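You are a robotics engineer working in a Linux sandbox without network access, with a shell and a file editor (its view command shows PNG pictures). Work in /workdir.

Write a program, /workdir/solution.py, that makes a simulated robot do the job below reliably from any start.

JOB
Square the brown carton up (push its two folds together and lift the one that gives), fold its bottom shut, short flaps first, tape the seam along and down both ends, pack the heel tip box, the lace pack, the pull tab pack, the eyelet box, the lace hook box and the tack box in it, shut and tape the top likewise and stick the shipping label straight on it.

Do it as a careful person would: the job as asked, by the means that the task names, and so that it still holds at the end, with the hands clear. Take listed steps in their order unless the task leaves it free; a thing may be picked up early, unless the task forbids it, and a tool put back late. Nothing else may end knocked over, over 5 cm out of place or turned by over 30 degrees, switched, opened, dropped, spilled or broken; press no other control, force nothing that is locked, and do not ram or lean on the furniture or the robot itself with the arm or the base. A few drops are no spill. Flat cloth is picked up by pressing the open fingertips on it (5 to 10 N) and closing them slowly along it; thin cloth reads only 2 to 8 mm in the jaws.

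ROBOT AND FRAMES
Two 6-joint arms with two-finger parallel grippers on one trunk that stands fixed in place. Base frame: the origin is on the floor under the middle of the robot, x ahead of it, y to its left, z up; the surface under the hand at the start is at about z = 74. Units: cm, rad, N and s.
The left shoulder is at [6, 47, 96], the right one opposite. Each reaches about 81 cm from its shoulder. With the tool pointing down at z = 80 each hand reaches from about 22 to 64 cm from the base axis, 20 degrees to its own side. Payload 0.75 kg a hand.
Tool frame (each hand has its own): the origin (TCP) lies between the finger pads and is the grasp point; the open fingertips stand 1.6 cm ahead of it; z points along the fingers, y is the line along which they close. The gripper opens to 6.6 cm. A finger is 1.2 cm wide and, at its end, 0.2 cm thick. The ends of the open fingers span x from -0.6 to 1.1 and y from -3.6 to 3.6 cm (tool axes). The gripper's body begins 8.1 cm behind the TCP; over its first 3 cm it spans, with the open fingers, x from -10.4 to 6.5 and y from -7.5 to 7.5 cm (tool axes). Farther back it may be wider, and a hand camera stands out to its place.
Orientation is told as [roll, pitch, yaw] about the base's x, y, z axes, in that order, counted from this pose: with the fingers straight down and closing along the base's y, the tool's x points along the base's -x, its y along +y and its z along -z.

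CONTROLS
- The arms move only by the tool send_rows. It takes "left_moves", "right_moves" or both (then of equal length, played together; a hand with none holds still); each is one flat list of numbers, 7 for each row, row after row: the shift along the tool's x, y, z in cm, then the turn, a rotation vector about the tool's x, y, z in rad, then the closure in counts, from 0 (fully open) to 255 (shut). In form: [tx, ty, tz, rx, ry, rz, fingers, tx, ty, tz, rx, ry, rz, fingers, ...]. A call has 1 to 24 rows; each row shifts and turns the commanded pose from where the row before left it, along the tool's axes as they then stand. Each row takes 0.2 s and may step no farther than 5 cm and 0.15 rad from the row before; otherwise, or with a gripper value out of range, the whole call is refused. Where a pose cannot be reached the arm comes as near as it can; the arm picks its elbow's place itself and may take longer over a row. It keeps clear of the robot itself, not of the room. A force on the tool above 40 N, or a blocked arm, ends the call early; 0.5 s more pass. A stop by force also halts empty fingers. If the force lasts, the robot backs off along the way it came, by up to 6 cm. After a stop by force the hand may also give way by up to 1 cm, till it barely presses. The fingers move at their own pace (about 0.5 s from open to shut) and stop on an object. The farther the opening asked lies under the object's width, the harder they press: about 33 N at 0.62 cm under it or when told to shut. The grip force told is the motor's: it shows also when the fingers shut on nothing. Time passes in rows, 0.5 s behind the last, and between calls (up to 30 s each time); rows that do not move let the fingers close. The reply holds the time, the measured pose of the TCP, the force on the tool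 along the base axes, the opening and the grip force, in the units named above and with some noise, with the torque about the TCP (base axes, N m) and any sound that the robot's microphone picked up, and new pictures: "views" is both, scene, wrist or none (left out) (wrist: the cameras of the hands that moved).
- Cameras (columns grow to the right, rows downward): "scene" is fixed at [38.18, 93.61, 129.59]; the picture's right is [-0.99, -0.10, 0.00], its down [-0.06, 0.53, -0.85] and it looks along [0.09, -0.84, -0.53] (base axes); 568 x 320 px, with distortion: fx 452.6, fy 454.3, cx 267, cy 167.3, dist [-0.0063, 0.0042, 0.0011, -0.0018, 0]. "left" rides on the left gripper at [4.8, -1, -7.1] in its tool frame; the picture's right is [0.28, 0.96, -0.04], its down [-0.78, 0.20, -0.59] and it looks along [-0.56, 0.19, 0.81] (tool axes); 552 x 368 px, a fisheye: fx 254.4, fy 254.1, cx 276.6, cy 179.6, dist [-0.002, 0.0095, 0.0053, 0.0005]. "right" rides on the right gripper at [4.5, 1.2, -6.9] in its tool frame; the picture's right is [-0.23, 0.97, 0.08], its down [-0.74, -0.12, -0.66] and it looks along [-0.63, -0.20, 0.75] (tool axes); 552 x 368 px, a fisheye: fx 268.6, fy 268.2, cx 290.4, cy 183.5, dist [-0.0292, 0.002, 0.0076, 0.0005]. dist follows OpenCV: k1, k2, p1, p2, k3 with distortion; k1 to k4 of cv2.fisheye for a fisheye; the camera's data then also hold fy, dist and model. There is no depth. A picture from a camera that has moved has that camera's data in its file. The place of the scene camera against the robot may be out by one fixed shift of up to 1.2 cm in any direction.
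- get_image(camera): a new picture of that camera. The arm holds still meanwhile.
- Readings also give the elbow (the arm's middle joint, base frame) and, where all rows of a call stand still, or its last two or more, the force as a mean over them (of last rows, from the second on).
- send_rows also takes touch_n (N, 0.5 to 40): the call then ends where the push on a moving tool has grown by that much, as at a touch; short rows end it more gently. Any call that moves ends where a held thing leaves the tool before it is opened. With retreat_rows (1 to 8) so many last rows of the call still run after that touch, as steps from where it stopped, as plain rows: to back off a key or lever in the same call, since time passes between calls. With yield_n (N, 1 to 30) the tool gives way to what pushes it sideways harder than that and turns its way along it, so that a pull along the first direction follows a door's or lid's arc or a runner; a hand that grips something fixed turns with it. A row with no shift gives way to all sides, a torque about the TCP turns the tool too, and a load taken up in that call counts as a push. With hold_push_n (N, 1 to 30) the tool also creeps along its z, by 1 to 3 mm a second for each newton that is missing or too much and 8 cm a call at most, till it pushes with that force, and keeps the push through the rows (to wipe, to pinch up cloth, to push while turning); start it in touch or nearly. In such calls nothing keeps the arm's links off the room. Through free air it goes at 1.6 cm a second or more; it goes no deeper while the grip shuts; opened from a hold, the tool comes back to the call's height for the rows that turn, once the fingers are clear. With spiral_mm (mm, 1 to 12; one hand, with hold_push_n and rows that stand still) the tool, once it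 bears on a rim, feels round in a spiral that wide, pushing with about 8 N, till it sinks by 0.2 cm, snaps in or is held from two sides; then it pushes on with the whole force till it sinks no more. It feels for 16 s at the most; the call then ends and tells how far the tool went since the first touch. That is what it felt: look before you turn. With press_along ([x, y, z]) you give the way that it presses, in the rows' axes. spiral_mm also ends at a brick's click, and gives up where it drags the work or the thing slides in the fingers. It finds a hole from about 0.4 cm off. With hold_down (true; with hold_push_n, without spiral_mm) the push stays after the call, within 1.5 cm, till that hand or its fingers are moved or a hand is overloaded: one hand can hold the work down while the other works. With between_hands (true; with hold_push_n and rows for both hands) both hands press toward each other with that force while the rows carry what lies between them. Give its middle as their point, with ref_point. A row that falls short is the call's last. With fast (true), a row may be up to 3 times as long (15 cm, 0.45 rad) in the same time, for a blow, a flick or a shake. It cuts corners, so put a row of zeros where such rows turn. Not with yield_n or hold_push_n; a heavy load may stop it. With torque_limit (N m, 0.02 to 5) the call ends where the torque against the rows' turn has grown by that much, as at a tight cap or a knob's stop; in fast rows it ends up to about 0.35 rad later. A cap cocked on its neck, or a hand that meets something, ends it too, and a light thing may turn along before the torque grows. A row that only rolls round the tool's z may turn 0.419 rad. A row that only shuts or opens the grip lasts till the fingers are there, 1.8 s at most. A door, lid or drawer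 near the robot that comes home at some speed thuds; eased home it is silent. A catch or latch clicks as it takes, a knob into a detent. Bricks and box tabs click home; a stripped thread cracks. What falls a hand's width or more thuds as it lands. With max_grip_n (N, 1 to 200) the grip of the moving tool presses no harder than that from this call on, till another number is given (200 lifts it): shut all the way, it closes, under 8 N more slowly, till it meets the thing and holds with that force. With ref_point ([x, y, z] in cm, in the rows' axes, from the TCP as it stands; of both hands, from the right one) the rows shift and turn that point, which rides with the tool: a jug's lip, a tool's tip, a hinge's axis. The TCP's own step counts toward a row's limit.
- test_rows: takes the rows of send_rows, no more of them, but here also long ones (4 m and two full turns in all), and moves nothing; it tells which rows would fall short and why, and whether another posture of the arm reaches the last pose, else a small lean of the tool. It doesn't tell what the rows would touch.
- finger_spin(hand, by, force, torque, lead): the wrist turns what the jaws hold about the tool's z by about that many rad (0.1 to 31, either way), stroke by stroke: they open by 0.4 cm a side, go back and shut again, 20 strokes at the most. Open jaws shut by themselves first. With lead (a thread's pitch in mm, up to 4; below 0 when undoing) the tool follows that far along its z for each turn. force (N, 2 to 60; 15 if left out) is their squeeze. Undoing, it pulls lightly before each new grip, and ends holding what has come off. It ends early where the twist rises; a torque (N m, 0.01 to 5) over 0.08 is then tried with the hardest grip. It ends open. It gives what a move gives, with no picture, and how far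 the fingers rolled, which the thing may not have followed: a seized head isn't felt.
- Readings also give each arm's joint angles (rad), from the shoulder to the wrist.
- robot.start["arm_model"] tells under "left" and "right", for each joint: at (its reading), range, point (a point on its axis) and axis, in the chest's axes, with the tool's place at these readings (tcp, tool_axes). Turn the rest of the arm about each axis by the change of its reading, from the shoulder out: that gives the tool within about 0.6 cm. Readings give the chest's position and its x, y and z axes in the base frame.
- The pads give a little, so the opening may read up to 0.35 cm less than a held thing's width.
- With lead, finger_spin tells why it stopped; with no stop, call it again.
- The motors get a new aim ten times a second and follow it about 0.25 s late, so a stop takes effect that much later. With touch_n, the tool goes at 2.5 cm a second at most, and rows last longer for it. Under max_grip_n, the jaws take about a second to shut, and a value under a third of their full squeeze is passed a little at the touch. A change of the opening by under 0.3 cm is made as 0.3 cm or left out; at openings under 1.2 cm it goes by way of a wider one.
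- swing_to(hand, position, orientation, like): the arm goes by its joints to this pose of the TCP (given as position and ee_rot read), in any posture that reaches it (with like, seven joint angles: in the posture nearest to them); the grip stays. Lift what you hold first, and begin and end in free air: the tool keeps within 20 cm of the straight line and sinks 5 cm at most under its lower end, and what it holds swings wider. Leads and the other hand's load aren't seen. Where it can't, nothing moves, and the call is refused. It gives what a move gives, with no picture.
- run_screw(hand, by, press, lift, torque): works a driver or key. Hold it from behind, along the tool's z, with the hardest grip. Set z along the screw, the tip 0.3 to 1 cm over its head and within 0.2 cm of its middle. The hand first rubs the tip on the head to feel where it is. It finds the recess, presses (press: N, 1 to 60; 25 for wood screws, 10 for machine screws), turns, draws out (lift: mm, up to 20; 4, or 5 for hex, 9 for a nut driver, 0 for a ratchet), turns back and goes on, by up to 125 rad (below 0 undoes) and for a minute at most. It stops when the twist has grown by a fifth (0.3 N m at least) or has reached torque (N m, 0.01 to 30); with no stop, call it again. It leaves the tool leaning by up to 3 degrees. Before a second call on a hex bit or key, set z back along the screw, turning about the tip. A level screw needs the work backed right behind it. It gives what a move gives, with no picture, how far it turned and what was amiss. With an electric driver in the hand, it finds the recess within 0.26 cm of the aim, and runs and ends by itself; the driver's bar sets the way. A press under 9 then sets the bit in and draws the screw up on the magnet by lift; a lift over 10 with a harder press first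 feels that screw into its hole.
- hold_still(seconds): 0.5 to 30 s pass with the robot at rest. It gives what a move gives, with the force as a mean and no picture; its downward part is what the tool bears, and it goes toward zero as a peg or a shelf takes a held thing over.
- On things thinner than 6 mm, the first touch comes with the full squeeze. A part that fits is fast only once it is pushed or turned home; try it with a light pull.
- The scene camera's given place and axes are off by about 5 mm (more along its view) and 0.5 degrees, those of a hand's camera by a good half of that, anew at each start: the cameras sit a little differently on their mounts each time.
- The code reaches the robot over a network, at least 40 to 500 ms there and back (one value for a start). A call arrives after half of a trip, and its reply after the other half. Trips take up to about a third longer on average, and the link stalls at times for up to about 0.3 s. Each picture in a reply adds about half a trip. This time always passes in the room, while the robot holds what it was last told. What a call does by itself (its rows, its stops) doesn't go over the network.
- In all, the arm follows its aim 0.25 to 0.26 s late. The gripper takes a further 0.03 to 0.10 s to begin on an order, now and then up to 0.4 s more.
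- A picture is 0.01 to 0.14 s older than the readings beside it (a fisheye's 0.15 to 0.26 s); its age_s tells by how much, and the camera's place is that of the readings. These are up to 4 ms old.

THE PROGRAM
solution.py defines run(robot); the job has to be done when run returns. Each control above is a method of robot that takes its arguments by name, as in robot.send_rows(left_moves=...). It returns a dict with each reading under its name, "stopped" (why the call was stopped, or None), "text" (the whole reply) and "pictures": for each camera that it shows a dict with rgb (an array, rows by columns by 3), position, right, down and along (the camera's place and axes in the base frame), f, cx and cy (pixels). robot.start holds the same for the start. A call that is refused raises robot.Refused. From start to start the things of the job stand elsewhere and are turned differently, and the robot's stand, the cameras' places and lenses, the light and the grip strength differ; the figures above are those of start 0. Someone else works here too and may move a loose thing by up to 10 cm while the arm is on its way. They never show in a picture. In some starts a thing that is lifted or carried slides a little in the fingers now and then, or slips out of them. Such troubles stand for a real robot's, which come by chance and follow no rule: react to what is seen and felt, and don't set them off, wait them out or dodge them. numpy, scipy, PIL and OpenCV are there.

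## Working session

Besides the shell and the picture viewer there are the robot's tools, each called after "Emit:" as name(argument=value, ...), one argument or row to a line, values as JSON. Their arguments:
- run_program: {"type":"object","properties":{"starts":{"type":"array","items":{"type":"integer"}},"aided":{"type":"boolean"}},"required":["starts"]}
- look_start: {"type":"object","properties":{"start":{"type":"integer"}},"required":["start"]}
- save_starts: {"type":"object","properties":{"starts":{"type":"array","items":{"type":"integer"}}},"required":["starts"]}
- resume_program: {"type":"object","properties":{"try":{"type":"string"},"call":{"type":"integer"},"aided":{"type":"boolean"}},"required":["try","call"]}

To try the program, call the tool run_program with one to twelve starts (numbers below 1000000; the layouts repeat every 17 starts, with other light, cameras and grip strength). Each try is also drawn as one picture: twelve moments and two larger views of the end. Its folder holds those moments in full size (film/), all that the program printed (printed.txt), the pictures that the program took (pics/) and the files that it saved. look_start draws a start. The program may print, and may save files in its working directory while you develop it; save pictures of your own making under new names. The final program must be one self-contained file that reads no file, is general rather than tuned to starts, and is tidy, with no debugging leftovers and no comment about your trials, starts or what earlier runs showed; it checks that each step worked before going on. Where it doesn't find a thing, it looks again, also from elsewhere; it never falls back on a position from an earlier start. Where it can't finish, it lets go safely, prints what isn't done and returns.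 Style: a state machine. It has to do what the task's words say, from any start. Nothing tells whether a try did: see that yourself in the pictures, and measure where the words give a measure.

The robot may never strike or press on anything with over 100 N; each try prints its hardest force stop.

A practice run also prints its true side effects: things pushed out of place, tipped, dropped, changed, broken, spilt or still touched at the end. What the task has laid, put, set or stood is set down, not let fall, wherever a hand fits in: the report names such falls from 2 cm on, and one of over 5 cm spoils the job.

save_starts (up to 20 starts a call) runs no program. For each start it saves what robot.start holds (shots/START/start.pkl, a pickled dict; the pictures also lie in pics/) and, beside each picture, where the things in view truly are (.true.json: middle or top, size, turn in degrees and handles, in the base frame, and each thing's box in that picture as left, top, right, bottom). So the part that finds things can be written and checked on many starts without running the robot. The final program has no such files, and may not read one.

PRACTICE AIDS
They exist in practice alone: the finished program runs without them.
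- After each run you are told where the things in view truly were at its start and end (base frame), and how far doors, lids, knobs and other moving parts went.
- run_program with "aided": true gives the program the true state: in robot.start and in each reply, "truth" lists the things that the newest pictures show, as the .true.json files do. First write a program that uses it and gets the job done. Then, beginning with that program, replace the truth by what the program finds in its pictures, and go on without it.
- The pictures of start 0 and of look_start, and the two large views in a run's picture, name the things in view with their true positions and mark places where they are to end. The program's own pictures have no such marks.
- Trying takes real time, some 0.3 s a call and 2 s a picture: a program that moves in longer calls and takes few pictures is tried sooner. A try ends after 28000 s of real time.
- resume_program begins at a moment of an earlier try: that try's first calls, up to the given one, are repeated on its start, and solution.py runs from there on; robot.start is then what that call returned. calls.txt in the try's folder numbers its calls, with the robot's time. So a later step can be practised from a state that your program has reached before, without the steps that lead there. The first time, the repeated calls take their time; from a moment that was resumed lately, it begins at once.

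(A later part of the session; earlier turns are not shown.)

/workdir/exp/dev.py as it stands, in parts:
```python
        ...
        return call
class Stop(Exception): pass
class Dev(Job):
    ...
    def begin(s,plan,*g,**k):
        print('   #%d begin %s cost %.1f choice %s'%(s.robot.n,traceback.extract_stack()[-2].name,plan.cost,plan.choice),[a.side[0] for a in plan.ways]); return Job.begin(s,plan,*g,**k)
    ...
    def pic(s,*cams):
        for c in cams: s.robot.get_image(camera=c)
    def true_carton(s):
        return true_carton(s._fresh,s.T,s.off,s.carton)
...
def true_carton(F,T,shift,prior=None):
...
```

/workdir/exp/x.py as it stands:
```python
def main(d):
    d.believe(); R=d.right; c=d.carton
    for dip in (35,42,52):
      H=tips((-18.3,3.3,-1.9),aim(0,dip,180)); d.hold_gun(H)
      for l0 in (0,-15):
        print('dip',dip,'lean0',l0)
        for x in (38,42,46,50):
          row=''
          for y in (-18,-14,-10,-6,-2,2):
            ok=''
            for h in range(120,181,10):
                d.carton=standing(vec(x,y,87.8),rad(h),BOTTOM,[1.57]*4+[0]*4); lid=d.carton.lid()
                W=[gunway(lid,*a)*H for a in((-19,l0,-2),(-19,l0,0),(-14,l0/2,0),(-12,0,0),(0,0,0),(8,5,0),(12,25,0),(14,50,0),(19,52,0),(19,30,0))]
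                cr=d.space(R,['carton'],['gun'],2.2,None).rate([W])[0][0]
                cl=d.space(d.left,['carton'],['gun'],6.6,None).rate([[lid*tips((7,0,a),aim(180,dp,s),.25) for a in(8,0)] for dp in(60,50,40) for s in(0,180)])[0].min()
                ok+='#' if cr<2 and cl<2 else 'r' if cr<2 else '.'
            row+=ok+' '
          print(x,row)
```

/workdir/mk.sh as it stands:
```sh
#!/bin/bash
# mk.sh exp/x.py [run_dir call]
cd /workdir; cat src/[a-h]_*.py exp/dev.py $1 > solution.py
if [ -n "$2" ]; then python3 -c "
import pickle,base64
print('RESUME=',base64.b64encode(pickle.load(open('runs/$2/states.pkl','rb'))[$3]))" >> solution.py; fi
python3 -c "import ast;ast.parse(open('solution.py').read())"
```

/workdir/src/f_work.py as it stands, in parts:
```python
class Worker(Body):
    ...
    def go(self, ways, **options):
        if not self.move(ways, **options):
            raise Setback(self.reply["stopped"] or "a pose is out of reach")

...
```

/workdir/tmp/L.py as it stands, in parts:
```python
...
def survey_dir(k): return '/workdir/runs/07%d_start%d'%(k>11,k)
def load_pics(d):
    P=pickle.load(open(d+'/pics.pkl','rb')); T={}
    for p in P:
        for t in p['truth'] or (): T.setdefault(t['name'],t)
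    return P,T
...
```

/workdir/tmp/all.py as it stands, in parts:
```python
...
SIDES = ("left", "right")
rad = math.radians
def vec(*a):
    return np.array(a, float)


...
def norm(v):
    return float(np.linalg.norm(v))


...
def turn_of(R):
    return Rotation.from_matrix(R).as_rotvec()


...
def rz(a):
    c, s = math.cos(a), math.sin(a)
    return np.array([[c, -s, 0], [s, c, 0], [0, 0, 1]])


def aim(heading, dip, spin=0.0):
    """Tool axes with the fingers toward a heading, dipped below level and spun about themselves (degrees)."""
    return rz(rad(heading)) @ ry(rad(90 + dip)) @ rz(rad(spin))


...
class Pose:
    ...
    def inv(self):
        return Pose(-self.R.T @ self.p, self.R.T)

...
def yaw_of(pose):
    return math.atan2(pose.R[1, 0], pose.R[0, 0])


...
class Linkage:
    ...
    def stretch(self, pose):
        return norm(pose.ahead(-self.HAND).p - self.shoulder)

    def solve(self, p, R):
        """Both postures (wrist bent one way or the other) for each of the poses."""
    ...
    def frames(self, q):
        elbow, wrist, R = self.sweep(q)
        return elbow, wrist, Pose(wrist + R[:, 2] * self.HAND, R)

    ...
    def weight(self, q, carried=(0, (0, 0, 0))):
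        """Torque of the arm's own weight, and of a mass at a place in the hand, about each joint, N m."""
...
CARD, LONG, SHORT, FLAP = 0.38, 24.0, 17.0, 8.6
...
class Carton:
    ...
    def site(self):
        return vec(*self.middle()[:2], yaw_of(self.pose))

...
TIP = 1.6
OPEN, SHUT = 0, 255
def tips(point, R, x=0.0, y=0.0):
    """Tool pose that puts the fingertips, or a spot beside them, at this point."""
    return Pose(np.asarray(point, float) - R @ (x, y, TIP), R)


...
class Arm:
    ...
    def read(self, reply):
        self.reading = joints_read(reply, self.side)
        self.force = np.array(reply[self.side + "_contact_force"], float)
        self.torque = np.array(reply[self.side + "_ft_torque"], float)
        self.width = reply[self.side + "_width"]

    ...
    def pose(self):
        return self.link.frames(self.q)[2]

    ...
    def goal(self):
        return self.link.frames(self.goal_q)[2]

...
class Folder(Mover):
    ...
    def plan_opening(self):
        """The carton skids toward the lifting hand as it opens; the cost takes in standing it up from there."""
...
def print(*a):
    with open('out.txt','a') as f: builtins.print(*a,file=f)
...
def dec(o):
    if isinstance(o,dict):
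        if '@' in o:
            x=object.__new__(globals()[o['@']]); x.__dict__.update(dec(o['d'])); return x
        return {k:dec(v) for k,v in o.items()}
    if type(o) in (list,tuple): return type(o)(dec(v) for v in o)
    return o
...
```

```bash
cd /workdir; cut -c1-220 runs/073_start0/out.txt; cut -c1-220 runs/073_start2/out.txt
```

```text
== survey #0 t0 real0 cpu0
   calibrated 0.6901666 0.9413845376452754 [42.28  9.75 -1.54 74.22] [ 1.61  0.54 -0.55 -4.71 -1.75 -2.36] [ 0.88  0.09 -0.54 -2.21 -1.32  0.25]
== take_stock #54 t119 real80 cpu3
   off [0.68 0.15 0.21]
   search spares board 0.5435684647302904 [65.82 34.12 74.99]
   search tape gun 0.9294573643410853 [ 53.54 -40.12  77.02]
   search shipping label 0.9011142061281338 [ 62.77 -42.78  81.63]
   search heel tip box 0.936 [67.64 41.75 74.88]
   search lace pack 0.9537815126050421 [60.23 33.53 74.8 ]
   search pull tab pack 0.9532710280373832 [73.2  34.3  74.92]
   search eyelet box 0.8532608695652174 [52.81 36.56 74.83]
   search lace hook box 0.7061855670103093 [65.15 26.18 74.99]
   search tack box 0.946524064171123 [60.17 44.34 74.89]
== square_up #61 t133 real94 cpu7
   site 1 -0.4623566762800574
   #61 begin open_up cost 0.5 choice (-1, 8) ['l', 'r']
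   confirm carton 0.8974358974358975 146
   pinch 0.11183904127754829 2.3388622744882004
   given 4.322447334120744
   pinch 0.11183904127754829 2.367636624749485
   given 2.246603060470978
   carton share 0.9037037037037037 [ 0.62 -0.51 -0.35 -0.81 -0.11  0.4 ]
       meant (42.6 0.3 83.0) yaw -88.2 up 0.00 corner 80.0 [0 0 0 0]
       seen  (42.6 1.6 83.1) yaw -87.8 up 0.00 corner 86.9 [ 0  0 -1  0]
       TRUE  (42.7 1.5 83.1) yaw -87.7 up 0.00 corner 86.8 [0 0 0 0]
== stand #88 t189 real148 cpu8
   #88 begin stand_up cost 0.3 choice 0 ['l', 'r']
   confirm carton 0.8346456692913385 117
   carton share 0.8496732026143791 [ 0.03 -0.81  0.75 -0.64  0.29  0.98]
       meant (39.6 1.5 87.9) yaw -105.8 up -1.00 corner 100.0 [0 0 0 0]
       seen  (40.6 2.1 87.9) yaw -105.3 up -1.00 corner 101.3 [-2 -2  0  0]
       TRUE  (40.5 1.9 87.9) yaw -105.2 up -1.00 corner 100.8 [0 0 0 0]
== shut_short_flaps #101 t229 real184 cpu12
   site 6 0.9491864372283566
   shift to [ 38.06   1.08 -99.5 ]
   #101 begin shift cost 0.1 choice 3 ['l', 'r']
   confirm carton 0.8854166666666666 182
   carton share 0.8679245283018868 [-0.28  0.06  0.45  0.84  0.78  1.19]
       meant (38.1 1.1 87.9) yaw -99.5 up -1.00 corner 90.0 [-2 -2  0  0]
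       seen  (38.2 1.0 87.9) yaw -100.0 up -1.00 corner 91.4 [-2 -4  0  0]
       TRUE  (38.0 1.0 87.9) yaw -100.0 up -1.00 corner 91.0 [ 0 -1  0  1]
   #113 begin fold_short cost 0.6 choice 15 ['l', 'r']
   confirm carton 0.8547008547008547 107
   carton share 0.8894009216589862 [-0.65  0.31 -0.76 -0.35 -0.3   0.65]
       meant (38.2 1.0 87.9) yaw -100.0 up -1.00 corner 91.4 [-2 85  0 85]
       seen  (38.0 1.1 87.9) yaw -99.9 up -1.00 corner 91.0 [-1 86  0 85]
       TRUE  (38.0 1.0 87.9) yaw -99.8 up -1.00 corner 91.2 [ 0 88  0 86]
== shut_long_flaps #123 t283 real235 cpu17
END #123 t283 real235
== survey #0 t0 real0 cpu0
   calibrated 0.6671934 0.9195 [41.39 12.9  -1.18 74.18] [-0.62 -0.16  0.02  0.08  0.39 -1.94] [ 0.05 -0.17 -0.36  1.15 -0.54  4.79]
== take_stock #57 t152 real97 cpu3
   off [0.19 0.4  0.17]
   search spares board 0.617096018735363 [34.58 36.99 75.03]
   search tape gun 0.9218870843000774 [ 60.27 -40.73  77.  ]
   search shipping label 0.9064516129032258 [ 72.37 -32.19  81.77]
   search heel tip box 0.8836206896551724 [36.12 32.58 74.75]
   search lace pack 0.8785046728971962 [32.75 42.01 74.74]
   search pull tab pack 0.8012422360248447 [27.57 29.51 74.7 ]
   search eyelet box 0.8606965174129353 [26.4  37.55 74.73]
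   search lace hook box 0.6688741721854304 [42.41 42.85 75.38]
   search tack box 0.9105263157894737 [44.58 35.24 74.77]
== square_up #63 t164 real111 cpu8
   site 19 1.4639637644875807
   shift to [ 42.31  -0.83 -88.85]
   #63 begin shift cost 1.4 choice 1 ['l', 'r']
   confirm carton 0.7969924812030075 123
   carton share 0.9576470588235294 [ 0.65  0.07 -0.43 -0.79  0.16  0.74]
       meant (42.3 -0.8 74.9) yaw -88.8 up 0.00 corner 2.0 [0 0 0 0]
       seen  (43.0 -0.6 74.9) yaw -89.1 up 0.00 corner 2.2 [0 1 0 0]
       TRUE  (42.9 -0.6 74.9) yaw -89.1 up -0.00 corner 2.0 [0 0 0 0]
   #75 begin open_up cost 0.5 choice (-1, 8) ['l', 'r']
   confirm carton 0.9172413793103448 135
   pinch 0.09923107220947713 2.2483512422751946
   given 4.040802781854734
   pinch 0.09923107220947713 2.1765539137940255
   given 3.9046901154248292
   pinch 0.09923107220947713 2.301501433779427
   given 2.2483893908057104
   TXT 100 stopped in row 5 (left hand): the force on the tool passed its limit at 43 N (the readings are from after the stop); the commanded pose is now the measured one
!! #102 square_up a pose is out of reach [('square_up', 1898), ('open_up', 1409), ('follow', 1095), ('go', 1099)]
   #102 at l tip[43.6 19.5 74.7] e[0. 0. 0.] F[-2.  2. -2.] w6.6
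   #102 at r tip[ 43.9 -13.6  88.6] e[ 0.06 -0.13 -0.03] F[-3. -3. -3.] w6.6
   carton share 0.21830985915492956 [-0.18 -0.16  0.03 -0.27  0.35  1.02]
   carton share 0.3120706575073602 [ 2.17  0.73  1.46  0.89  0.48 -1.99  2.13  0.05  0.44 -0.74  0.16 -2.01]
       meant (43.0 -1.6 82.9) yaw -89.1 up 0.00 corner 80.0 [0 0 0 0]
       seen  (43.0 -1.6 82.9) yaw -89.1 up 0.00 corner 80.0 [0 0 0 0]
       TRUE  (41.4 -0.2 75.6) yaw -94.0 up 0.00 corner 6.3 [0 0 0 0]
!! #114 square_up the carton is not to be made out [('see_carton', 1226)]
   #114 at l tip[ 29.7  14.2 109. ] e[-0.03 -0.03 -0.29] F[ 3. -3. -9.] w6.6
   #114 at r tip[ 39.7 -13.2 113.9] e[ 0.02  0.08 -0.21] F[-16.  -9. -13.] w6.6
   carton share 0.1721698113207547 [-0.21  0.25 -0.01 -0.14  0.03  0.82]
   carton share 0.3159509202453988 [ 0.29  0.08 -0.62  0.07 -0.4  -2.36  0.53 -0.61  0.02  1.09 -0.38 -2.35]
       meant (43.0 -1.6 82.9) yaw -89.1 up 0.00 corner 80.0 [0 0 0 0]
       seen  (43.0 -1.6 82.9) yaw -89.1 up 0.00 corner 80.0 [0 0 0 0]
       TRUE  (41.4 -0.2 75.6) yaw -94.0 up 0.00 corner 6.3 [0 0 0 0]
!! #126 square_up the carton is not to be made out [('see_carton', 1226)]
   #126 at l tip[ 29.7  14.1 109.1] e[-0.05 -0.07 -0.16] F[ 2. -1. -9.] w6.6
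   #126 at r tip[ 38.6 -13.8 113.6] e[ 0.01  0.08 -0.19] F[-13.  -7. -12.] w6.6
   carton share 0.18527315914489312 [ 0.13 -0.19  0.15 -0.64  0.74  1.17]
   carton share 0.3174757281553398 [ 2.18  0.81  1.59 -0.18  0.47 -2.33  2.12 -0.08 -0.03 -0.9   0.63 -2.37]
       meant (43.0 -1.6 82.9) yaw -89.1 up 0.00 corner 80.0 [0 0 0 0]
       seen  (43.0 -1.6 82.9) yaw -89.1 up 0.00 corner 80.0 [0 0 0 0]
       TRUE  (41.4 -0.2 75.6) yaw -94.0 up 0.00 corner 6.3 [0 0 0 0]
!! #138 square_up the carton is not to be made out [('see_carton', 1226)]
   #138 at l tip[ 29.5  14.  109.1] e[-0.23 -0.19 -0.17] F[-1. -3. -8.] w6.6
   #138 at r tip[ 38.6 -13.8 113.5] e[ 0.04  0.04 -0.24] F[-13.  -8. -11.] w6.6
END #138 t307 real256
```

```bash
cd /workdir && cat > calls.py <<'E'
import sys,pickle,numpy as np
np.set_printoptions(suppress=True,precision=1,linewidth=200)
for n,name,st,t,tag,A in pickle.load(open('/workdir/runs/%s/calls.pkl'%sys.argv[1],'rb')):
    if int(sys.argv[2])<=n<=int(sys.argv[3]):
        print(n,name[:5],'STOP' if st else '',[x for x in tag if x not in('go','move','play','follow','<lambda>','run','enter','main')][-1:],*['%s%s e%s F%s w%.1f'%(k[0],p,p-g,np.round(F).astype(int),w) for k,(p,g,F,w) in A.items() if len(sys.argv)<5 or k[0] in sys.argv[4]])
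E
python3 calls.py 073_start2 77 102; python3 calls.py 073_start0 63 80; grep -n -A42 "def open_up\|def square" old/src6/*.py | cut -d- -f3- | cut -c1-170 | head -90
```

```text
78 send_  ['open_up'] l[42.7 21.2 74.6] e[0.  0.1 0.4] F[-5  5 13] w6.5 r[ 43.7 -18.6  75.4] e[ 0.2 -0.   0.6] F[-1 -3 17] w6.6
79 send_  ['open_up'] l[43.1 20.8 74.6] e[0.4 0.7 0.4] F[-13  15  17] w6.6 r[ 43.7 -19.1  76.3] e[ 0.2 -0.1  0.1] F[14  8 -9] w6.6
80 send_  ['settle'] l[43.2 20.8 74.6] e[0.5 0.6 0.5] F[-15  15  16] w6.6 r[ 43.6 -19.1  76.3] e[ 0.1 -0.1  0.1] F[12  6 -7] w6.6
81 send_  ['settle'] l[43.2 20.8 74.6] e[0.5 0.6 0.5] F[-14  16  17] w6.6 r[ 43.5 -19.1  76.1] e[-0.1 -0.  -0.1] F[3 1 5] w6.6
82 send_  ['settle'] l[43.2 20.8 74.6] e[0.5 0.6 0.5] F[-14  15  17] w6.6 r[ 43.4 -19.   76. ] e[-0.1  0.  -0.2] F[-10  -6   6] w6.6
83 send_  ['open_up'] l[43.1 20.8 74.5] e[0.5 0.6 0.4] F[-12  15  16] w6.6 r[ 43.9 -17.2  75.6] e[ 0.4 -1.6 -0.6] F[-16 -24   7] w6.6
84 send_  ['open_up'] l[43.1 20.8 74.5] e[0.5 0.6 0.4] F[-13  17  17] w6.6 r[ 44.  -17.2  76. ] e[ 0.5 -2.2 -1.1] F[ -3 -17 -10] w6.6
85 send_  ['open_up'] l[43.4 21.1 74.6] e[0.7 1.  0.3] F[-3 12 17] w6.6 r[ 45.  -15.9  84.5] e[ 1.5 -3.1 -0.6] F[ -4 -25  -5] w6.6
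86 send_  ['open_up'] l[43.4 21.  74.6] e[0.7 0.9 0.4] F[-7 16 18] w6.6 r[ 44.3 -16.9  76.4] e[ 0.8 -1.9 -0.7] F[  6 -11   5] w6.6
87 send_  ['open_up'] l[43.1 20.4 74.6] e[0.4 0.3 0.4] F[-9 10 11] w6.6 r[ 43.5 -18.9  75.9] e[-0.1  0.1  0. ] F[15  8 -7] w6.6
88 send_  ['settle'] l[43.1 20.4 74.6] e[0.4 0.3 0.4] F[-10   9  11] w6.6 r[ 43.7 -19.1  75.9] e[ 0.1 -0.1  0. ] F[11  7 -6] w6.6
89 send_  ['settle'] l[43.1 20.4 74.6] e[0.4 0.3 0.4] F[-9 10 11] w6.6 r[ 43.7 -19.1  75.9] e[ 0.1 -0.1  0. ] F[ 9  5 -8] w6.6
90 send_  ['settle'] l[43.1 20.4 74.6] e[0.4 0.3 0.4] F[-8 10 12] w6.6 r[ 43.6 -18.9  75.9] e[-0.   0.1  0. ] F[12  6 -8] w6.6
91 send_  ['open_up'] l[43.1 20.5 74.5] e[0.4 0.4 0.4] F[-10  11  12] w6.6 r[ 44.  -17.5  75.3] e[ 0.4 -1.9 -0.6] F[-18 -25   8] w6.6
92 send_  ['open_up'] l[43.1 20.5 74.5] e[0.4 0.4 0.4] F[-9 12 15] w6.6 r[ 44.2 -17.3  75.7] e[ 0.7 -2.9 -1.4] F[ -4 -24  -9] w6.6
93 send_  ['open_up'] l[43.3 20.9 74.5] e[0.6 0.8 0.3] F[ 0  9 16] w6.5 r[ 45.  -15.9  84.6] e[ 1.5 -3.2 -0.6] F[ -4 -28  -6] w6.6
94 send_  ['open_up'] l[43.3 20.9 74.5] e[0.6 0.8 0.3] F[-7 14 18] w6.6 r[ 44.6 -16.9  76.2] e[ 1.1 -2.5 -0.9] F[  6 -16   6] w6.6
95 send_  ['open_up'] l[43.2 20.4 74.6] e[0.5 0.3 0.4] F[-6  9 14] w6.6 r[ 43.6 -18.8  76.4] e[-0.   0.2 -0. ] F[15  8 -8] w6.6
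96 send_  ['settle'] l[43.2 20.4 74.6] e[0.5 0.3 0.4] F[-6  9 14] w6.6 r[ 43.6 -19.1  76.4] e[ 0.  -0.1 -0. ] F[15  8 -8] w6.6
97 send_  ['open_up'] l[43.2 20.4 74.6] e[0.5 0.3 0.4] F[-7 11 12] w6.6 r[ 44.  -17.6  76. ] e[ 0.5 -2.  -0.4] F[-17 -24   9] w6.6
98 send_  ['open_up'] l[43.2 20.5 74.6] e[0.5 0.4 0.4] F[-8 12 14] w6.6 r[ 44.4 -17.5  76. ] e[ 0.9 -3.1 -1.1] F[-15 -30   4] w6.6
99 send_  ['open_up'] l[43.4 20.8 74.6] e[0.7 0.7 0.4] F[ 1  8 14] w6.6 r[ 44.4 -14.3  85.2] e[ 1.  -1.6  0.1] F[ -3 -11  -5] w6.6
100 send_ STOP ['open_up'] l[43.6 19.5 74.7] e[0.8 7.4 0.6] F[ 0 -2  0] w6.6 r[ 43.8 -13.5  88.7] e[ 0.4 -6.  -2.8] F[6 2 6] w6.6
101 swing  ['open_up'] l[43.6 19.5 74.7] e[0. 0. 0.] F[-3  1 -1] w6.6 r[ 43.8 -13.5  88.7] e[ 0.4 -6.  -2.8] F[4 2 5] w6.6
102 swing  ['open_up'] l[43.6 19.5 74.7] e[0. 0. 0.] F[-2  2 -2] w6.6 r[ 43.9 -13.6  88.6] e[ 0.1 -0.1 -0. ] F[-3 -3 -3] w6.6
63 send_  ['arrives'] l[41.9 23.  81.4] e[-0.   0.  -0.1] F[-12   5   3] w6.6 r[ 43.3 -16.8  82.7] e[-0.1 -0.1 -0.3] F[-2 -1  3] w6.6
65 send_  ['open_up'] l[41.8 23.  74.4] e[-0.  -0.   0.1] F[-3  3 11] w6.6 r[ 43.4 -16.6  75.5] e[0.  0.1 0.6] F[-2 -5 18] w6.6
66 send_  ['open_up'] l[42.2 22.6 74.4] e[0.3 0.6 0.2] F[-13  14  18] w6.6 r[ 43.5 -17.1  76.3] e[0.2 0.  0.1] F[11  8 -8] w6.6
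67 send_  ['settle'] l[42.2 22.5 74.4] e[0.3 0.5 0.2] F[-11  12  13] w6.6 r[ 43.6 -17.2  76.3] e[ 0.2 -0.   0.1] F[12  8 -8] w6.6
68 send_  ['settle'] l[42.2 22.5 74.4] e[0.3 0.5 0.2] F[-10  12  12] w6.6 r[ 43.1 -17.2  76.1] e[-0.2 -0.1 -0.1] F[13  6 -7] w6.6
69 send_  ['settle'] l[42.2 22.5 74.4] e[0.3 0.5 0.2] F[-10  12  12] w6.6 r[ 43.3 -17.2  76.1] e[-0.1 -0.1 -0.1] F[-1 -2 -7] w6.6
70 send_  ['open_up'] l[42.1 22.5 74.3] e[0.2 0.5 0.1] F[-10  12  14] w6.6 r[ 43.4 -15.6  75.4] e[ 0.2 -1.9 -0.8] F[-15 -25   8] w6.6
71 send_  ['open_up'] l[42.2 22.5 74.3] e[0.3 0.6 0.1] F[-10  12  14] w6.6 r[ 43.6 -15.6  75.8] e[ 0.4 -2.5 -1.4] F[ -1 -18 -11] w6.6
72 send_  ['open_up'] l[42.5 23.  74.3] e[0.5 1.  0.1] F[-2 10 14] w6.5 r[ 44.6 -14.3  84.5] e[ 1.4 -3.4 -0.7] F[ -3 -29  -4] w6.6
73 send_  ['open_up'] l[42.6 22.9 74.4] e[0.7 0.9 0.2] F[-11  15  13] w6.6 r[ 43.5 -15.2  76.1] e[ 0.3 -2.1 -1. ] F[  4 -11   5] w6.6
74 send_  ['open_up'] l[42.  22.  74.4] e[0.1 0.1 0.2] F[-9  6  7] w6.6 r[ 43.1 -17.2  75.9] e[-0.3 -0.1 -0.1] F[13  8 -7] w6.6
75 send_  ['settle'] l[42.  22.  74.4] e[0.1 0.1 0.2] F[-10   6   6] w6.6 r[ 43.2 -17.2  75.9] e[-0.1 -0.1 -0. ] F[-2  0 -6] w6.6
76 send_  ['settle'] l[42.  22.  74.4] e[0.1 0.1 0.2] F[-10   6   6] w6.6 r[ 43.3 -17.2  76. ] e[-0.  -0.1  0.1] F[-6 -3  4] w6.6
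77 send_  ['open_up'] l[42.2 22.4 74.4] e[0.3 0.5 0.2] F[-12  12  12] w6.6 r[ 44.  -15.7  75.4] e[ 0.7 -1.9 -0.5] F[-15 -26   9] w6.6
78 send_  ['open_up'] l[42.3 22.6 74.4] e[0.4 0.6 0.2] F[-12  13  13] w6.6 r[ 44.3 -15.5  75.9] e[ 1.  -2.9 -1.2] F[  1 -23 -11] w6.6
79 send_  ['open_up'] l[42.6 23.  74.4] e[0.7 1.1 0.2] F[ 4 12 14] w6.6 r[ 44.3 -12.1  85.6] e[ 1.2 -1.2  0.4] F[  1 -11  -4] w6.6
80 send_  ['open_up'] l[43.1 14.5 74.8] e[0.9 0.6 0.6] F[ 1 11 15] w6.6 r[43.4 -5.3 92.9] e[0.4 0.3 1.5] F[-7 -9  9] w6.5
old/src6/g_steps.py:16:    def square(self, over=134):
        flat = self.carton.pose
        site = Pose((*flat(-LONG / 2, SHORT / 2, 0)[:2], self.table), axes(UP, x=flat.R[:, 0]))

        def stop(foot, lift=0.0, dip=67):
            return tips(site(foot, 0, CARD + lift), site.R @ aim(0, dip), -0.25)

        def fork(corner, foot, spin, deep=0.0, push=0.0, lift=0.0):
            """The right hand astride the right fold, its lower finger so deep under it."""
            c, s = math.cos(rad(corner)), math.sin(rad(corner))
            dip, roll = np.interp(corner, (90, 140), (70, 60)), 0
            point = vec(foot + LONG + (SHORT - deep) * c + CARD * s - push, 0, CARD + (SHORT - deep) * s - CARD * c + lift)
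            return tips(site(point), site.R @ aim(180, dip, 90 * spin) @ ry(-spin * rad(roll)), 0.25, -3.3 * spin)

        spin = 1
        above, down = (stop(-1, 7), fork(2, 0, spin, 0, -1, 7)), (stop(-1, -0.25), fork(2, 0, spin, 0, -1, 0.45))
        opening = [(stop(foot, -0.2, dip), fork(corner, foot, spin, deep, push)) for corner, foot, dip, deep, push in (
            (20, 0, 67, 0, 3.5), (35, 0, 65, 0, 2.4), (50, 2, 58, 0, 1.5), (65, 6, 50, 0, 1.2), (80, 8, 42, 0.5, 1.0), (94, 8, 35, 1.3, 0.8))]
        folding = [fork(corner, 8, spin, deep, push) for corner, deep, push in ((104, 1.1, 0.7), (116, 0.6, 0.5), (126, 0.2, 0.3), (over, 0, 0.2))]
        ways = [[pair[0] for pair in [above, down] + opening], [pair[1] for pair in [above, down] + opening] + folding]
        plans = [self.space(arm, ["table"], ["carton"], 6.6, None).rate([ways[i]]) for i, arm in enumerate((self.left, self.right))]
        print("square", plans[0][0], plans[1][0]); assert plans[0][0] + plans[1][0] < 8
        self.travel(self.right, plans[1][1][0][0], OPEN)
        self.travel(self.left, plans[0][1][0][0], OPEN)
        lag = lambda: (self.right.pose.p - self.right.goal.p - self.left.pose.p + self.left.goal.p) @ site.R[:, 0]
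        assert self.move(down[0], fork(0, 0, spin, 0, -1.3, -0.5), pace=1.2)
        floor = self.right.pose(0.25, -3.3 * spin, TIP)[2] - self.table
        print("floor", floor)
        for high, push in ((0.75, 3.8), (0.5, 4.4), (1.0, 4.4)):
            assert self.move(stop(0, -0.3), fork(0, 0, spin, 0, -1, floor + high), pace=1.2)
            self.settle(self.right, within=0.1)
            assert self.move(right=fork(0, 0, spin, 0, 2.4, floor + high), pace=0.6)
            self.show("pinch %.2f" % lag())
            if lag() < 0.7:
                continue
            rising = [(stop(0, -0.3), fork(corner, 0, spin, 0, push - less, floor + 0.8)) for corner, less in ((3, 0.8), (10, 0))] + opening[:2]
            assert self.both(rising[:1], pace=0.5)
            assert self.both(rising[1:], pace=0.8)
            self.show("given %.2f" % lag())
            if lag() < 3.1:
                break
            assert self.both(rising[::-1])
        else:
```

```bash
cd /workdir && cat > tmp/t4.py <<'E'
import sys; sys.path.insert(0,'/workdir/tmp'); from L import *
def jac(link,q):
    P=link.frames(q)[2]; J=np.zeros((6,6))
    for i in range(6):
        d=np.zeros(6); d[i]=1e-4; Q=link.frames(q+d)[2]; J[:3,i]=(Q.p-P.p)/1e-4/100; J[3:,i]=turn_of(Q.R@P.R.T)/1e-4
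    return J
if __name__=='__main__':
  for d in [survey_dir(k) for k in range(0,17,2)]+['/workdir/runs/073_start2']:
    P,T=load_pics(d); o=[]
    for s in SIDES:
        R=[];F=[]
        for p in P:
            if p['cam']==s:
                a=dec(p['arms'])[s]; R.append(jac(a.link,a.reading).T@np.r_[a.force,a.torque]); F.append(norm(a.force))
        o+=[np.percentile(np.abs(R),80,axis=0),round(max(F))]
    print(*o)
E
python3 tmp/t4.py
```

```text
[1.44 2.38 4.54 0.61 3.09 0.09] 29 [1.69 1.96 4.97 0.61 3.96 0.07] 26
[1.29 1.73 4.72 0.56 3.17 0.09] 26 [1.86 2.41 5.59 0.65 3.38 0.07] 32
[1.89 2.18 4.31 0.67 2.8  0.1 ] 25 [1.33 2.28 4.23 0.58 3.1  0.05] 31
[1.45 1.41 5.04 0.66 3.08 0.05] 21 [1.72 2.35 5.5  0.54 4.14 0.06] 28
[2.36 1.81 3.83 0.56 3.25 0.1 ] 21 [1.55 1.78 4.28 0.59 3.   0.07] 24
[1.75 2.56 4.45 0.5  2.46 0.09] 29 [1.89 2.35 4.7  0.56 3.12 0.04] 25
[1.85 2.15 5.6  0.62 3.33 0.07] 31 [1.69 2.19 5.65 0.48 3.44 0.08] 32
[1.88 2.96 4.49 0.7  2.57 0.11] 29 [1.94 1.83 4.57 0.74 3.47 0.07] 27
[1.55 2.05 4.38 0.58 2.88 0.09] 25 [1.28 1.64 5.   0.61 3.33 0.09] 26
[1.06 2.57 4.59 0.59 3.21 0.07] 28 [1.79 2.17 5.8  0.58 3.87 0.07] 35
```

```bash
cd /workdir && cat > tmp/t5.py <<'E'
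from t4 import *
for d in [survey_dir(k) for k in (0,5,12)]+['/workdir/runs/073_start2']:
    P,T=load_pics(d)
    for s in SIDES:
        A=[dec(p['arms'])[s] for p in P if p['cam']==s][1:]
        for mode in ('inv','pos'):
            X=[];Y=[]
            for a in A:
                J=jac(a.link,a.reading); M=np.linalg.inv(J.T)[:3] if mode=='inv' else np.linalg.pinv(J[:3].T)
                w=np.abs(a.link.weight(a.reading))
                X.append(np.c_[M*-a.drift,(M*-a.drift*w)[:,1:3]]); Y.append(a.force)
            X=np.vstack(X);Y=np.concatenate(Y); f=np.linalg.lstsq(X,Y,rcond=None)[0]; print(s,mode,f,'rms %.1f -> %.1f'%(Y.std(),(Y-X@f).std()))
for a in A[:12]: print(a.reading,a.drift,a.force,a.torque,round(a.link.stretch(a.pose)))
E
cd tmp; python3 t5.py
```

```text
left inv [ 0.31  2.14  1.69  0.01  0.18 -0.03 -0.01 -0.05] rms 9.3 -> 1.8
left pos [ 0.23  0.46 -1.43 -0.61 -1.59 -0.    0.15  1.73] rms 9.3 -> 4.2
right inv [-0.    2.17  1.8  -0.07  0.08  0.06 -0.05 -0.06] rms 9.9 -> 1.5
right pos [-0.42  1.39 -8.28  1.14 -2.37  0.   -0.1   3.73] rms 9.9 -> 3.6
left inv [ 0.2   2.05  2.16  0.06  0.3  -0.05 -0.06 -0.17] rms 8.8 -> 1.5
left pos [ 0.54  0.06 -6.13  0.54 -0.97 -0.    0.21  3.2 ] rms 8.8 -> 3.4
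right inv [ 0.42  2.19  2.14  0.26 -0.19 -0.14 -0.03 -0.12] rms 10.4 -> 2.4
right pos [  0.42   1.57 -11.49  -0.59  -0.23  -0.     0.15   5.07] rms 10.4 -> 4.9
left inv [ 0.22  2.58  2.44  0.09  0.19 -0.05 -0.08 -0.14] rms 10.2 -> 1.0
left pos [-0.1  -1.79 -8.58 -0.16 -0.81 -0.    0.52  4.12] rms 10.2 -> 3.5
right inv [ 0.18  2.53  1.3  -0.02  0.26  0.11 -0.09  0.12] rms 10.3 -> 1.8
right pos [ 0.29 -0.13 -4.54 -0.01 -1.42  0.    0.21  2.94] rms 10.3 -> 3.9
left inv [ 0.1   1.68  1.84 -0.02  0.19  0.09  0.08  0.01] rms 8.3 -> 1.4
left pos [ 0.15  2.45 -4.03  1.12 -0.26 -0.   -0.03  2.41] rms 8.3 -> 4.0
right inv [ 0.39  2.41  1.41  0.35  0.02  0.08 -0.08  0.16] rms 10.2 -> 1.7
right pos [ 0.69  0.32 -8.48 -0.75 -0.75  0.    0.36  3.88] rms 10.2 -> 4.5
[ 0.17 -0.25  1.77 -0.02  1.51  0.17] [-1. -1.  1. -1. -1. -1.] [12.1  2.8  4.5] [-0.05  0.03 -0.01] 43
[ 0.27 -0.07  1.6  -0.05  1.45 -2.34] [ 1.  1. -1. -1. -1. -1.] [-13.4  -4.3  -9.1] [ 0.08  0.03 -0.03] 46
[ 0.88  0.21  1.24 -0.06  1.66  0.87] [ 1.  1. -1. -1.  1.  1.] [ -7.5 -11.1  -6.7] [ 0.02 -0.03  0.03] 53
[ 1.27 -0.1   2.33  1.55 -0.32  0.2 ] [ 1.  1.  1.  1. -1.  1.] [ 2.2 -0.7  3.3] [0.07 0.24 0.36] 29
[ 1.61  0.77  0.98  2.17 -1.41  0.04] [ 1.  1. -1.  1. -1. -1.] [  1.4 -26.7  -1.5] [ 0.25 -0.04  0.33] 56
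[ 0.63  0.24  1.93  0.76  0.48 -2.61] [-1. -1.  1. -1.  1. -1.] [11.8 10.1 -5.7] [ 0.11 -0.24 -0.31] 39
[ 1.54  0.91  1.02 -1.13  1.41 -2.35] [ 1.  1. -1. -1.  1.  1.] [  0.1 -22.2   2.1] [0.14 0.26 0.32] 55
[ 1.63  0.22  2.16 -1.47  1.07 -0.91] [ 1. -1.  1. -1. -1.  1.] [-1.  13.4 -6.2] [-0.04 -0.2  -0.29] 34
[ 0.7  -0.06  2.03 -2.72 -0.43 -0.21] [-1. -1. -1. -1. -1.  1.] [ -1.6  -0.5 -10. ] [ 0.25 -0.28 -0.15] 37
[0.43 0.01 2.18 1.22 0.53 2.52] [-1.  1.  1.  1.  1.  1.] [3.5 1.  4.2] [0.08 0.07 0.05] 33
[ 0.99  0.74  0.7  -0.13  1.36  2.89] [ 1.  1. -1. -1.  1.  1.] [-17.9 -28.5  -9.2] [ 0.36 -0.14  0.06] 59
[0.95 0.11 1.72 0.03 0.98 0.16] [ 1. -1. -1.  1.  1.  1.] [ 0.3 -2.3 -9.8] [ 0.26 -0.23  0.02] 44
```

```bash
cd /workdir && python3 - <<'E'
import pickle
T=pickle.load(open('tmp/layouts.pkl','rb'))
for k in (0,2):
  for n,t in T[k].items():
    if 'carton' in n and ('flap' not in n): print(n,{a:b for a,b in t.items() if a in('centre','size','pivot','now')})
E
ls exp | tr '\n' ' '
```

```text
brown carton {'centre': [41.6, 9.6, 74.2], 'size': [24.0, 10.1, 0.4]}
brown carton inside {'size': [22.8, 15.8]}
brown carton back wall {'centre': [42.1, -7.4, 75.2], 'pivot': [42.5, -19.4, 75.0], 'now': 178.0}
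brown carton left wall {'centre': [41.5, 13.1, 74.9], 'pivot': [41.7, 4.6, 75.0], 'now': 2.0}
brown carton right wall {'centre': [42.2, -10.9, 74.5], 'pivot': [42.0, -2.4, 74.4], 'now': 2.0}
brown carton {'centre': [41.2, 12.5, 74.2], 'size': [24.0, 10.1, 0.4]}
brown carton inside {'size': [22.8, 15.8]}
brown carton left wall {'centre': [39.9, 15.7, 74.9], 'pivot': [43.1, 7.9, 75.0], 'now': 2.0}
brown carton back wall {'centre': [47.6, -3.2, 75.2], 'pivot': [52.1, -14.4, 75.0], 'now': 178.0}
brown carton right wall {'centre': [48.9, -6.5, 74.5], 'pivot': [45.7, 1.4, 74.4], 'now': 2.0}
all.py dev.py e1.py e2.py e3.py e4.py e5.py e6.py e7.py e8.py e9.py f1.py f2.py f3.py f4.py f5.py f6.py g1.py g2.py h1.py k1.py k2.py k3.py l1.py l2.py l3.py r1.py r2.py r3.py r4.py r5.py r6.py s1.py s2.py s3.py s4.py s5.py s6.py t1.py t2.py t3.py t4.py t5.py until_short.py v1.py x.py 
```

```bash
cd /workdir && python3 - <<'E'
s=open('exp/dev.py').read()
s=s.replace('''class Stop(Exception)''','''def jac(link,q):
    P=link.frames(q)[2]; J=np.zeros((6,6))
    for i in range(6):
        d=np.zeros(6); d[i]=1e-4; Q=link.frames(q+d)[2]; J[:3,i]=(Q.p-P.p)/1e-4/100; J[3:,i]=turn_of(Q.R@P.R.T)/1e-4
    return J
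def real(a): return a.force+np.linalg.solve(jac(a.link,a.q).T,vec(.25,2.2,1.9,.05,.15,0)*a.drift)[:3]
class Stop(Exception)''',1)
open('exp/dev.py','w').write(s)
E
mkdir -p old/exp6; mv exp/[e-hk-lr-tvx][0-9].py exp/x.py old/exp6/
cat > exp/o1.py <<'E'
def main(d):
    L,R=d.left,d.right
    plan=d.plan_opening(); d.begin(plan,OPEN)
    def corner():
        d.pic('scene'); c=d.true_carton(); return round(math.degrees(c.corner),1),c
    for sdip,sspin,ldip,high in ((67,0,70,.75),(67,0,88,.2),(57,0,70,.75),(80,0,70,.75),(67,0,55,.5),(70,90,70,.75),(70,90,88,.2),(67,0,70,.75)):
        c=corner()[1]; site=Pose((*c.pose(-LONG/2,SHORT/2,0)[:2],d.table),rz(yaw_of(c.pose)))
        stop=lambda x,z: site*(tips((x,0,z+1.1*math.cos(rad(sdip))),aim(0,sdip),-0.25) if not sspin else tips((x,0,z),aim(0,sdip,sspin),0.25,-3.3))
        lift=lambda push,z: site*tips((41-push,0,z),aim(180,ldip,90),0.25,-3.3)
        try:
            d.go({L:[stop(-1,4)],R:[lift(-1.5,4)]})
            d.go({L:[stop(-1,-.1),stop(0,-.1)],R:[lift(-1.5,high+.1),lift(-.5,high+.1)]},pace=1.2)
            d.go({R:[lift(1.8,high+.1),lift(1.8,high+2.6)]},pace=.6)
            o=[]
            for push in (1.8,2.4,3.0,3.6,4.2,4.8):
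                d.go({R:[lift(push,high+2.6)]},pace=.6)
                sq=(R.pose.p-R.goal.p-L.pose.p+L.goal.p)@site.R[:,0]
                o.append((round(float(sq),1),corner()[0]))
                if o[-1][1]>4.5: break
            print(sdip,sspin,ldip,high,o,'z %.1f'%(R.pose(.25,-3.3,TIP)[2]-d.table),L.force,R.force)
            d.pic('left','right')
        except Setback as e: print(sdip,sspin,ldip,high,o,'STOP')
        d.go({L:[stop(-1.5,.5),stop(-1.5,4)],R:[lift(-1.5,1.5),lift(-1.5,5)]},pace=1.2)
        top=lambda z: site*tips((35,0,z),aim(180,80,90),0.25,-3.3)
        d.go({R:[top(7),top(0.3),top(5)]},pace=1.2)
E
./mk.sh exp/o1.py 073_start0 61
```

```text
(no output)
```

Emit:
resume_program(
  try="073_start0",
  call=61,
  aided=true,
)

```text
start 0: the program ran to its end; ended at 228 s after 92 calls; force stops 0; side effects: none; picture: runs/074_start0/film.png
truly, at the start (base frame, cm): brown carton middle [41.6, 9.6, 74.2], turned -88.0 degrees; heel tip box middle [66.9, 41.7, 76.5], turned 143.0 degrees; brown carton inside top [37.1, 9.5, 82.9], turned -88.0 degrees; lace pack middle [59.4, 33.4, 75.9], turned 64.0 degrees; pull tab pack middle [72.6, 34.2, 75.8], turned 44.0 degrees; eyelet box middle [52.0, 36.4, 76.2], turned 74.0 degrees; lace hook box middle [63.9, 26.4, 76.2], turned 145.0 degrees; tack box middle [59.4, 44.3, 76.1], turned 78.0 degrees; shipping label middle [62.0, -42.8, 81.6], turned -89.0 degrees; brown carton back bottom flap middle [32.7, -7.7, 75.2], turned to 0.0 degrees (shut 90.0, open 0.0); brown carton front bottom flap middle [32.2, 9.3, 74.2], turned to 0.0 degrees (shut 90.0, open 0.0); brown carton left bottom flap middle [32.5, 12.8, 74.9], turned to 0.0 degrees (shut 90.0, open 0.0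); brown carton back wall middle [42.1, -7.4, 75.2], turned to 178.0 degrees (shut 90.0, open 0.0); brown carton left wall middle [41.5, 13.1, 74.9], turned to 2.0 degrees (shut 90.0, open 0.0); brown carton back top flap middle [51.5, -7.1, 75.2], turned to 0.0 degrees (shut 90.0, open 0.0); brown carton front top flap middle [51.0, 9.9, 74.2], turned to 0.0 degrees (shut 90.0, open 0.0)
truly, at the end (base frame, cm): brown carton middle [39.9, 18.0, 74.2], turned -83.0 degrees; heel tip box middle [67.2, 42.0, 76.5], turned 142.0 degrees; brown carton inside top [35.5, 17.4, 82.9], turned -83.0 degrees; lace pack middle [59.6, 33.8, 75.9], turned 63.0 degrees; pull tab pack middle [72.7, 34.4, 75.8], turned 43.0 degrees; eyelet box middle [52.2, 37.0, 76.2], turned 74.0 degrees; lace hook box middle [63.9, 26.7, 76.2], turned 144.0 degrees; tack box middle [59.7, 44.7, 76.1], turned 77.0 degrees; shipping label middle [62.0, -42.8, 81.6], turned -89.0 degrees; brown carton left wall middle [39.5, 21.4, 74.9], turned to 2.0 degrees (shut 90.0, open 0.0); brown carton back wall middle [41.9, 1.1, 75.2], turned to 178.0 degrees (shut 90.0, open 0.0); brown carton left top flap middle [48.5, 22.5, 74.9], turned to 0.3 degrees (shut 90.0, open 0.0); brown carton left bottom flap middle [30.6, 20.4, 74.9], turned to 0.3 degrees (shut 90.0, open 0.0); brown carton right bottom flap middle [33.4, -3.5, 74.5], turned to -0.0 degrees (shut 90.0, open 0.0); brown carton back top flap middle [51.3, 2.2, 75.2], turned to 0.4 degrees (shut 90.0, open 0.0); brown carton back bottom flap middle [32.6, 0.0, 75.2], turned to 0.4 degrees (shut 90.0, open 0.0)
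truly, parts that move: brown carton back bottom flap turns from 90 (shut) to 0 (open) degrees: 0 at the start, 0 to 0.4 on the way, 0.4 at the end; brown carton front bottom flap turns from 90 (shut) to 0 (open) degrees: 0 at the start, 0 to 0.1 on the way, 0 at the end; brown carton left bottom flap turns from 90 (shut) to 0 (open) degrees: 0 at the start, 0 to 0.3 on the way, 0.3 at the end; brown carton back wall turns from 90 (shut) to 0 (open) degrees: 178 at the start, 170.6 to 178 on the way, 178 at the end; brown carton left wall turns from 90 (shut) to 0 (open) degrees: 2 at the start, 2 to 9.4 on the way, 2 at the end; brown carton back top flap turns from 90 (shut) to 0 (open) degrees: 0 at the start, 0 to 0.4 on the way, 0.4 at the end; brown carton front top flap turns from 90 (shut) to 0 (open) degrees: 0 at the start, -0.1 to 0.2 on the way, -0.1 at the end; brown carton left top flap turns from 90 (shut) to 0 (open) degrees: 0 at the start, 0 to 0.3 on the way, 0.3 at the end
```

```bash
cd /workdir && cat last.sh; cut -c1-220 $(ls -d runs/* | tail -1)/out.txt
```

```text
#!/bin/bash
# usage: last.sh  -> prints newest run dir
ls -d /workdir/runs/* | sort -V | tail -${1:-1}
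   #61 begin main cost 0.5 choice (-1, 8) ['l', 'r']
67 0 70 0.75 [(1.7, 2.0), (2.1, 8.8)] z 2.7 [-10.2  10.7  12.7] [-12.4 -24.9   4.2]
67 0 88 0.2 [(0.2, 2.0), (0.4, 2.0), (0.5, 2.0), (0.4, 2.0), (0.5, 2.0), (0.4, 2.0)] z 2.8 [-9.5  6.   7.1] [-14.  -12.5   1.6]
57 0 70 0.75 [(1.7, 2.0), (2.3, 2.0), (2.9, 9.3)] z 2.7 [-9.  12.4 11.5] [-12.8 -23.2   3.8]
80 0 70 0.75 [(1.7, 2.0), (2.3, 2.0), (2.9, 2.0), (3.6, 5.9)] z 2.7 [-7.8 15.4 15.8] [-12.3 -28.    3.7]
67 0 55 0.5 [(0.8, 2.0), (1.0, 2.0), (0.9, 2.0), (1.0, 2.0), (0.9, 2.0), (0.9, 2.0)] z 2.9 [-9.4  6.7  9.6] [-10.8 -10.2   4.4]
   TXT 148 left hand out of reach, approached as far as the arm can: row 1 (row 1: joint 6 at its end (1 is at the shoulder); short by 1.4 cm and 0.017 rad)
70 90 70 0.75 [(0.8, 2.0), (1.0, 2.0), (0.9, 2.0), (1.0, 2.0), (0.9, 2.0), (0.9, 2.0)] STOP
   TXT 151 left hand out of reach, approached as far as the arm can: row 2 (row 2: joint 6 at its end (1 is at the shoulder); short by 1.4 cm and 0.017 rad)
FAIL Setback('a pose is out of reach') [('main', 2157), ('go', 1099)]
END #153 t228 real105
```

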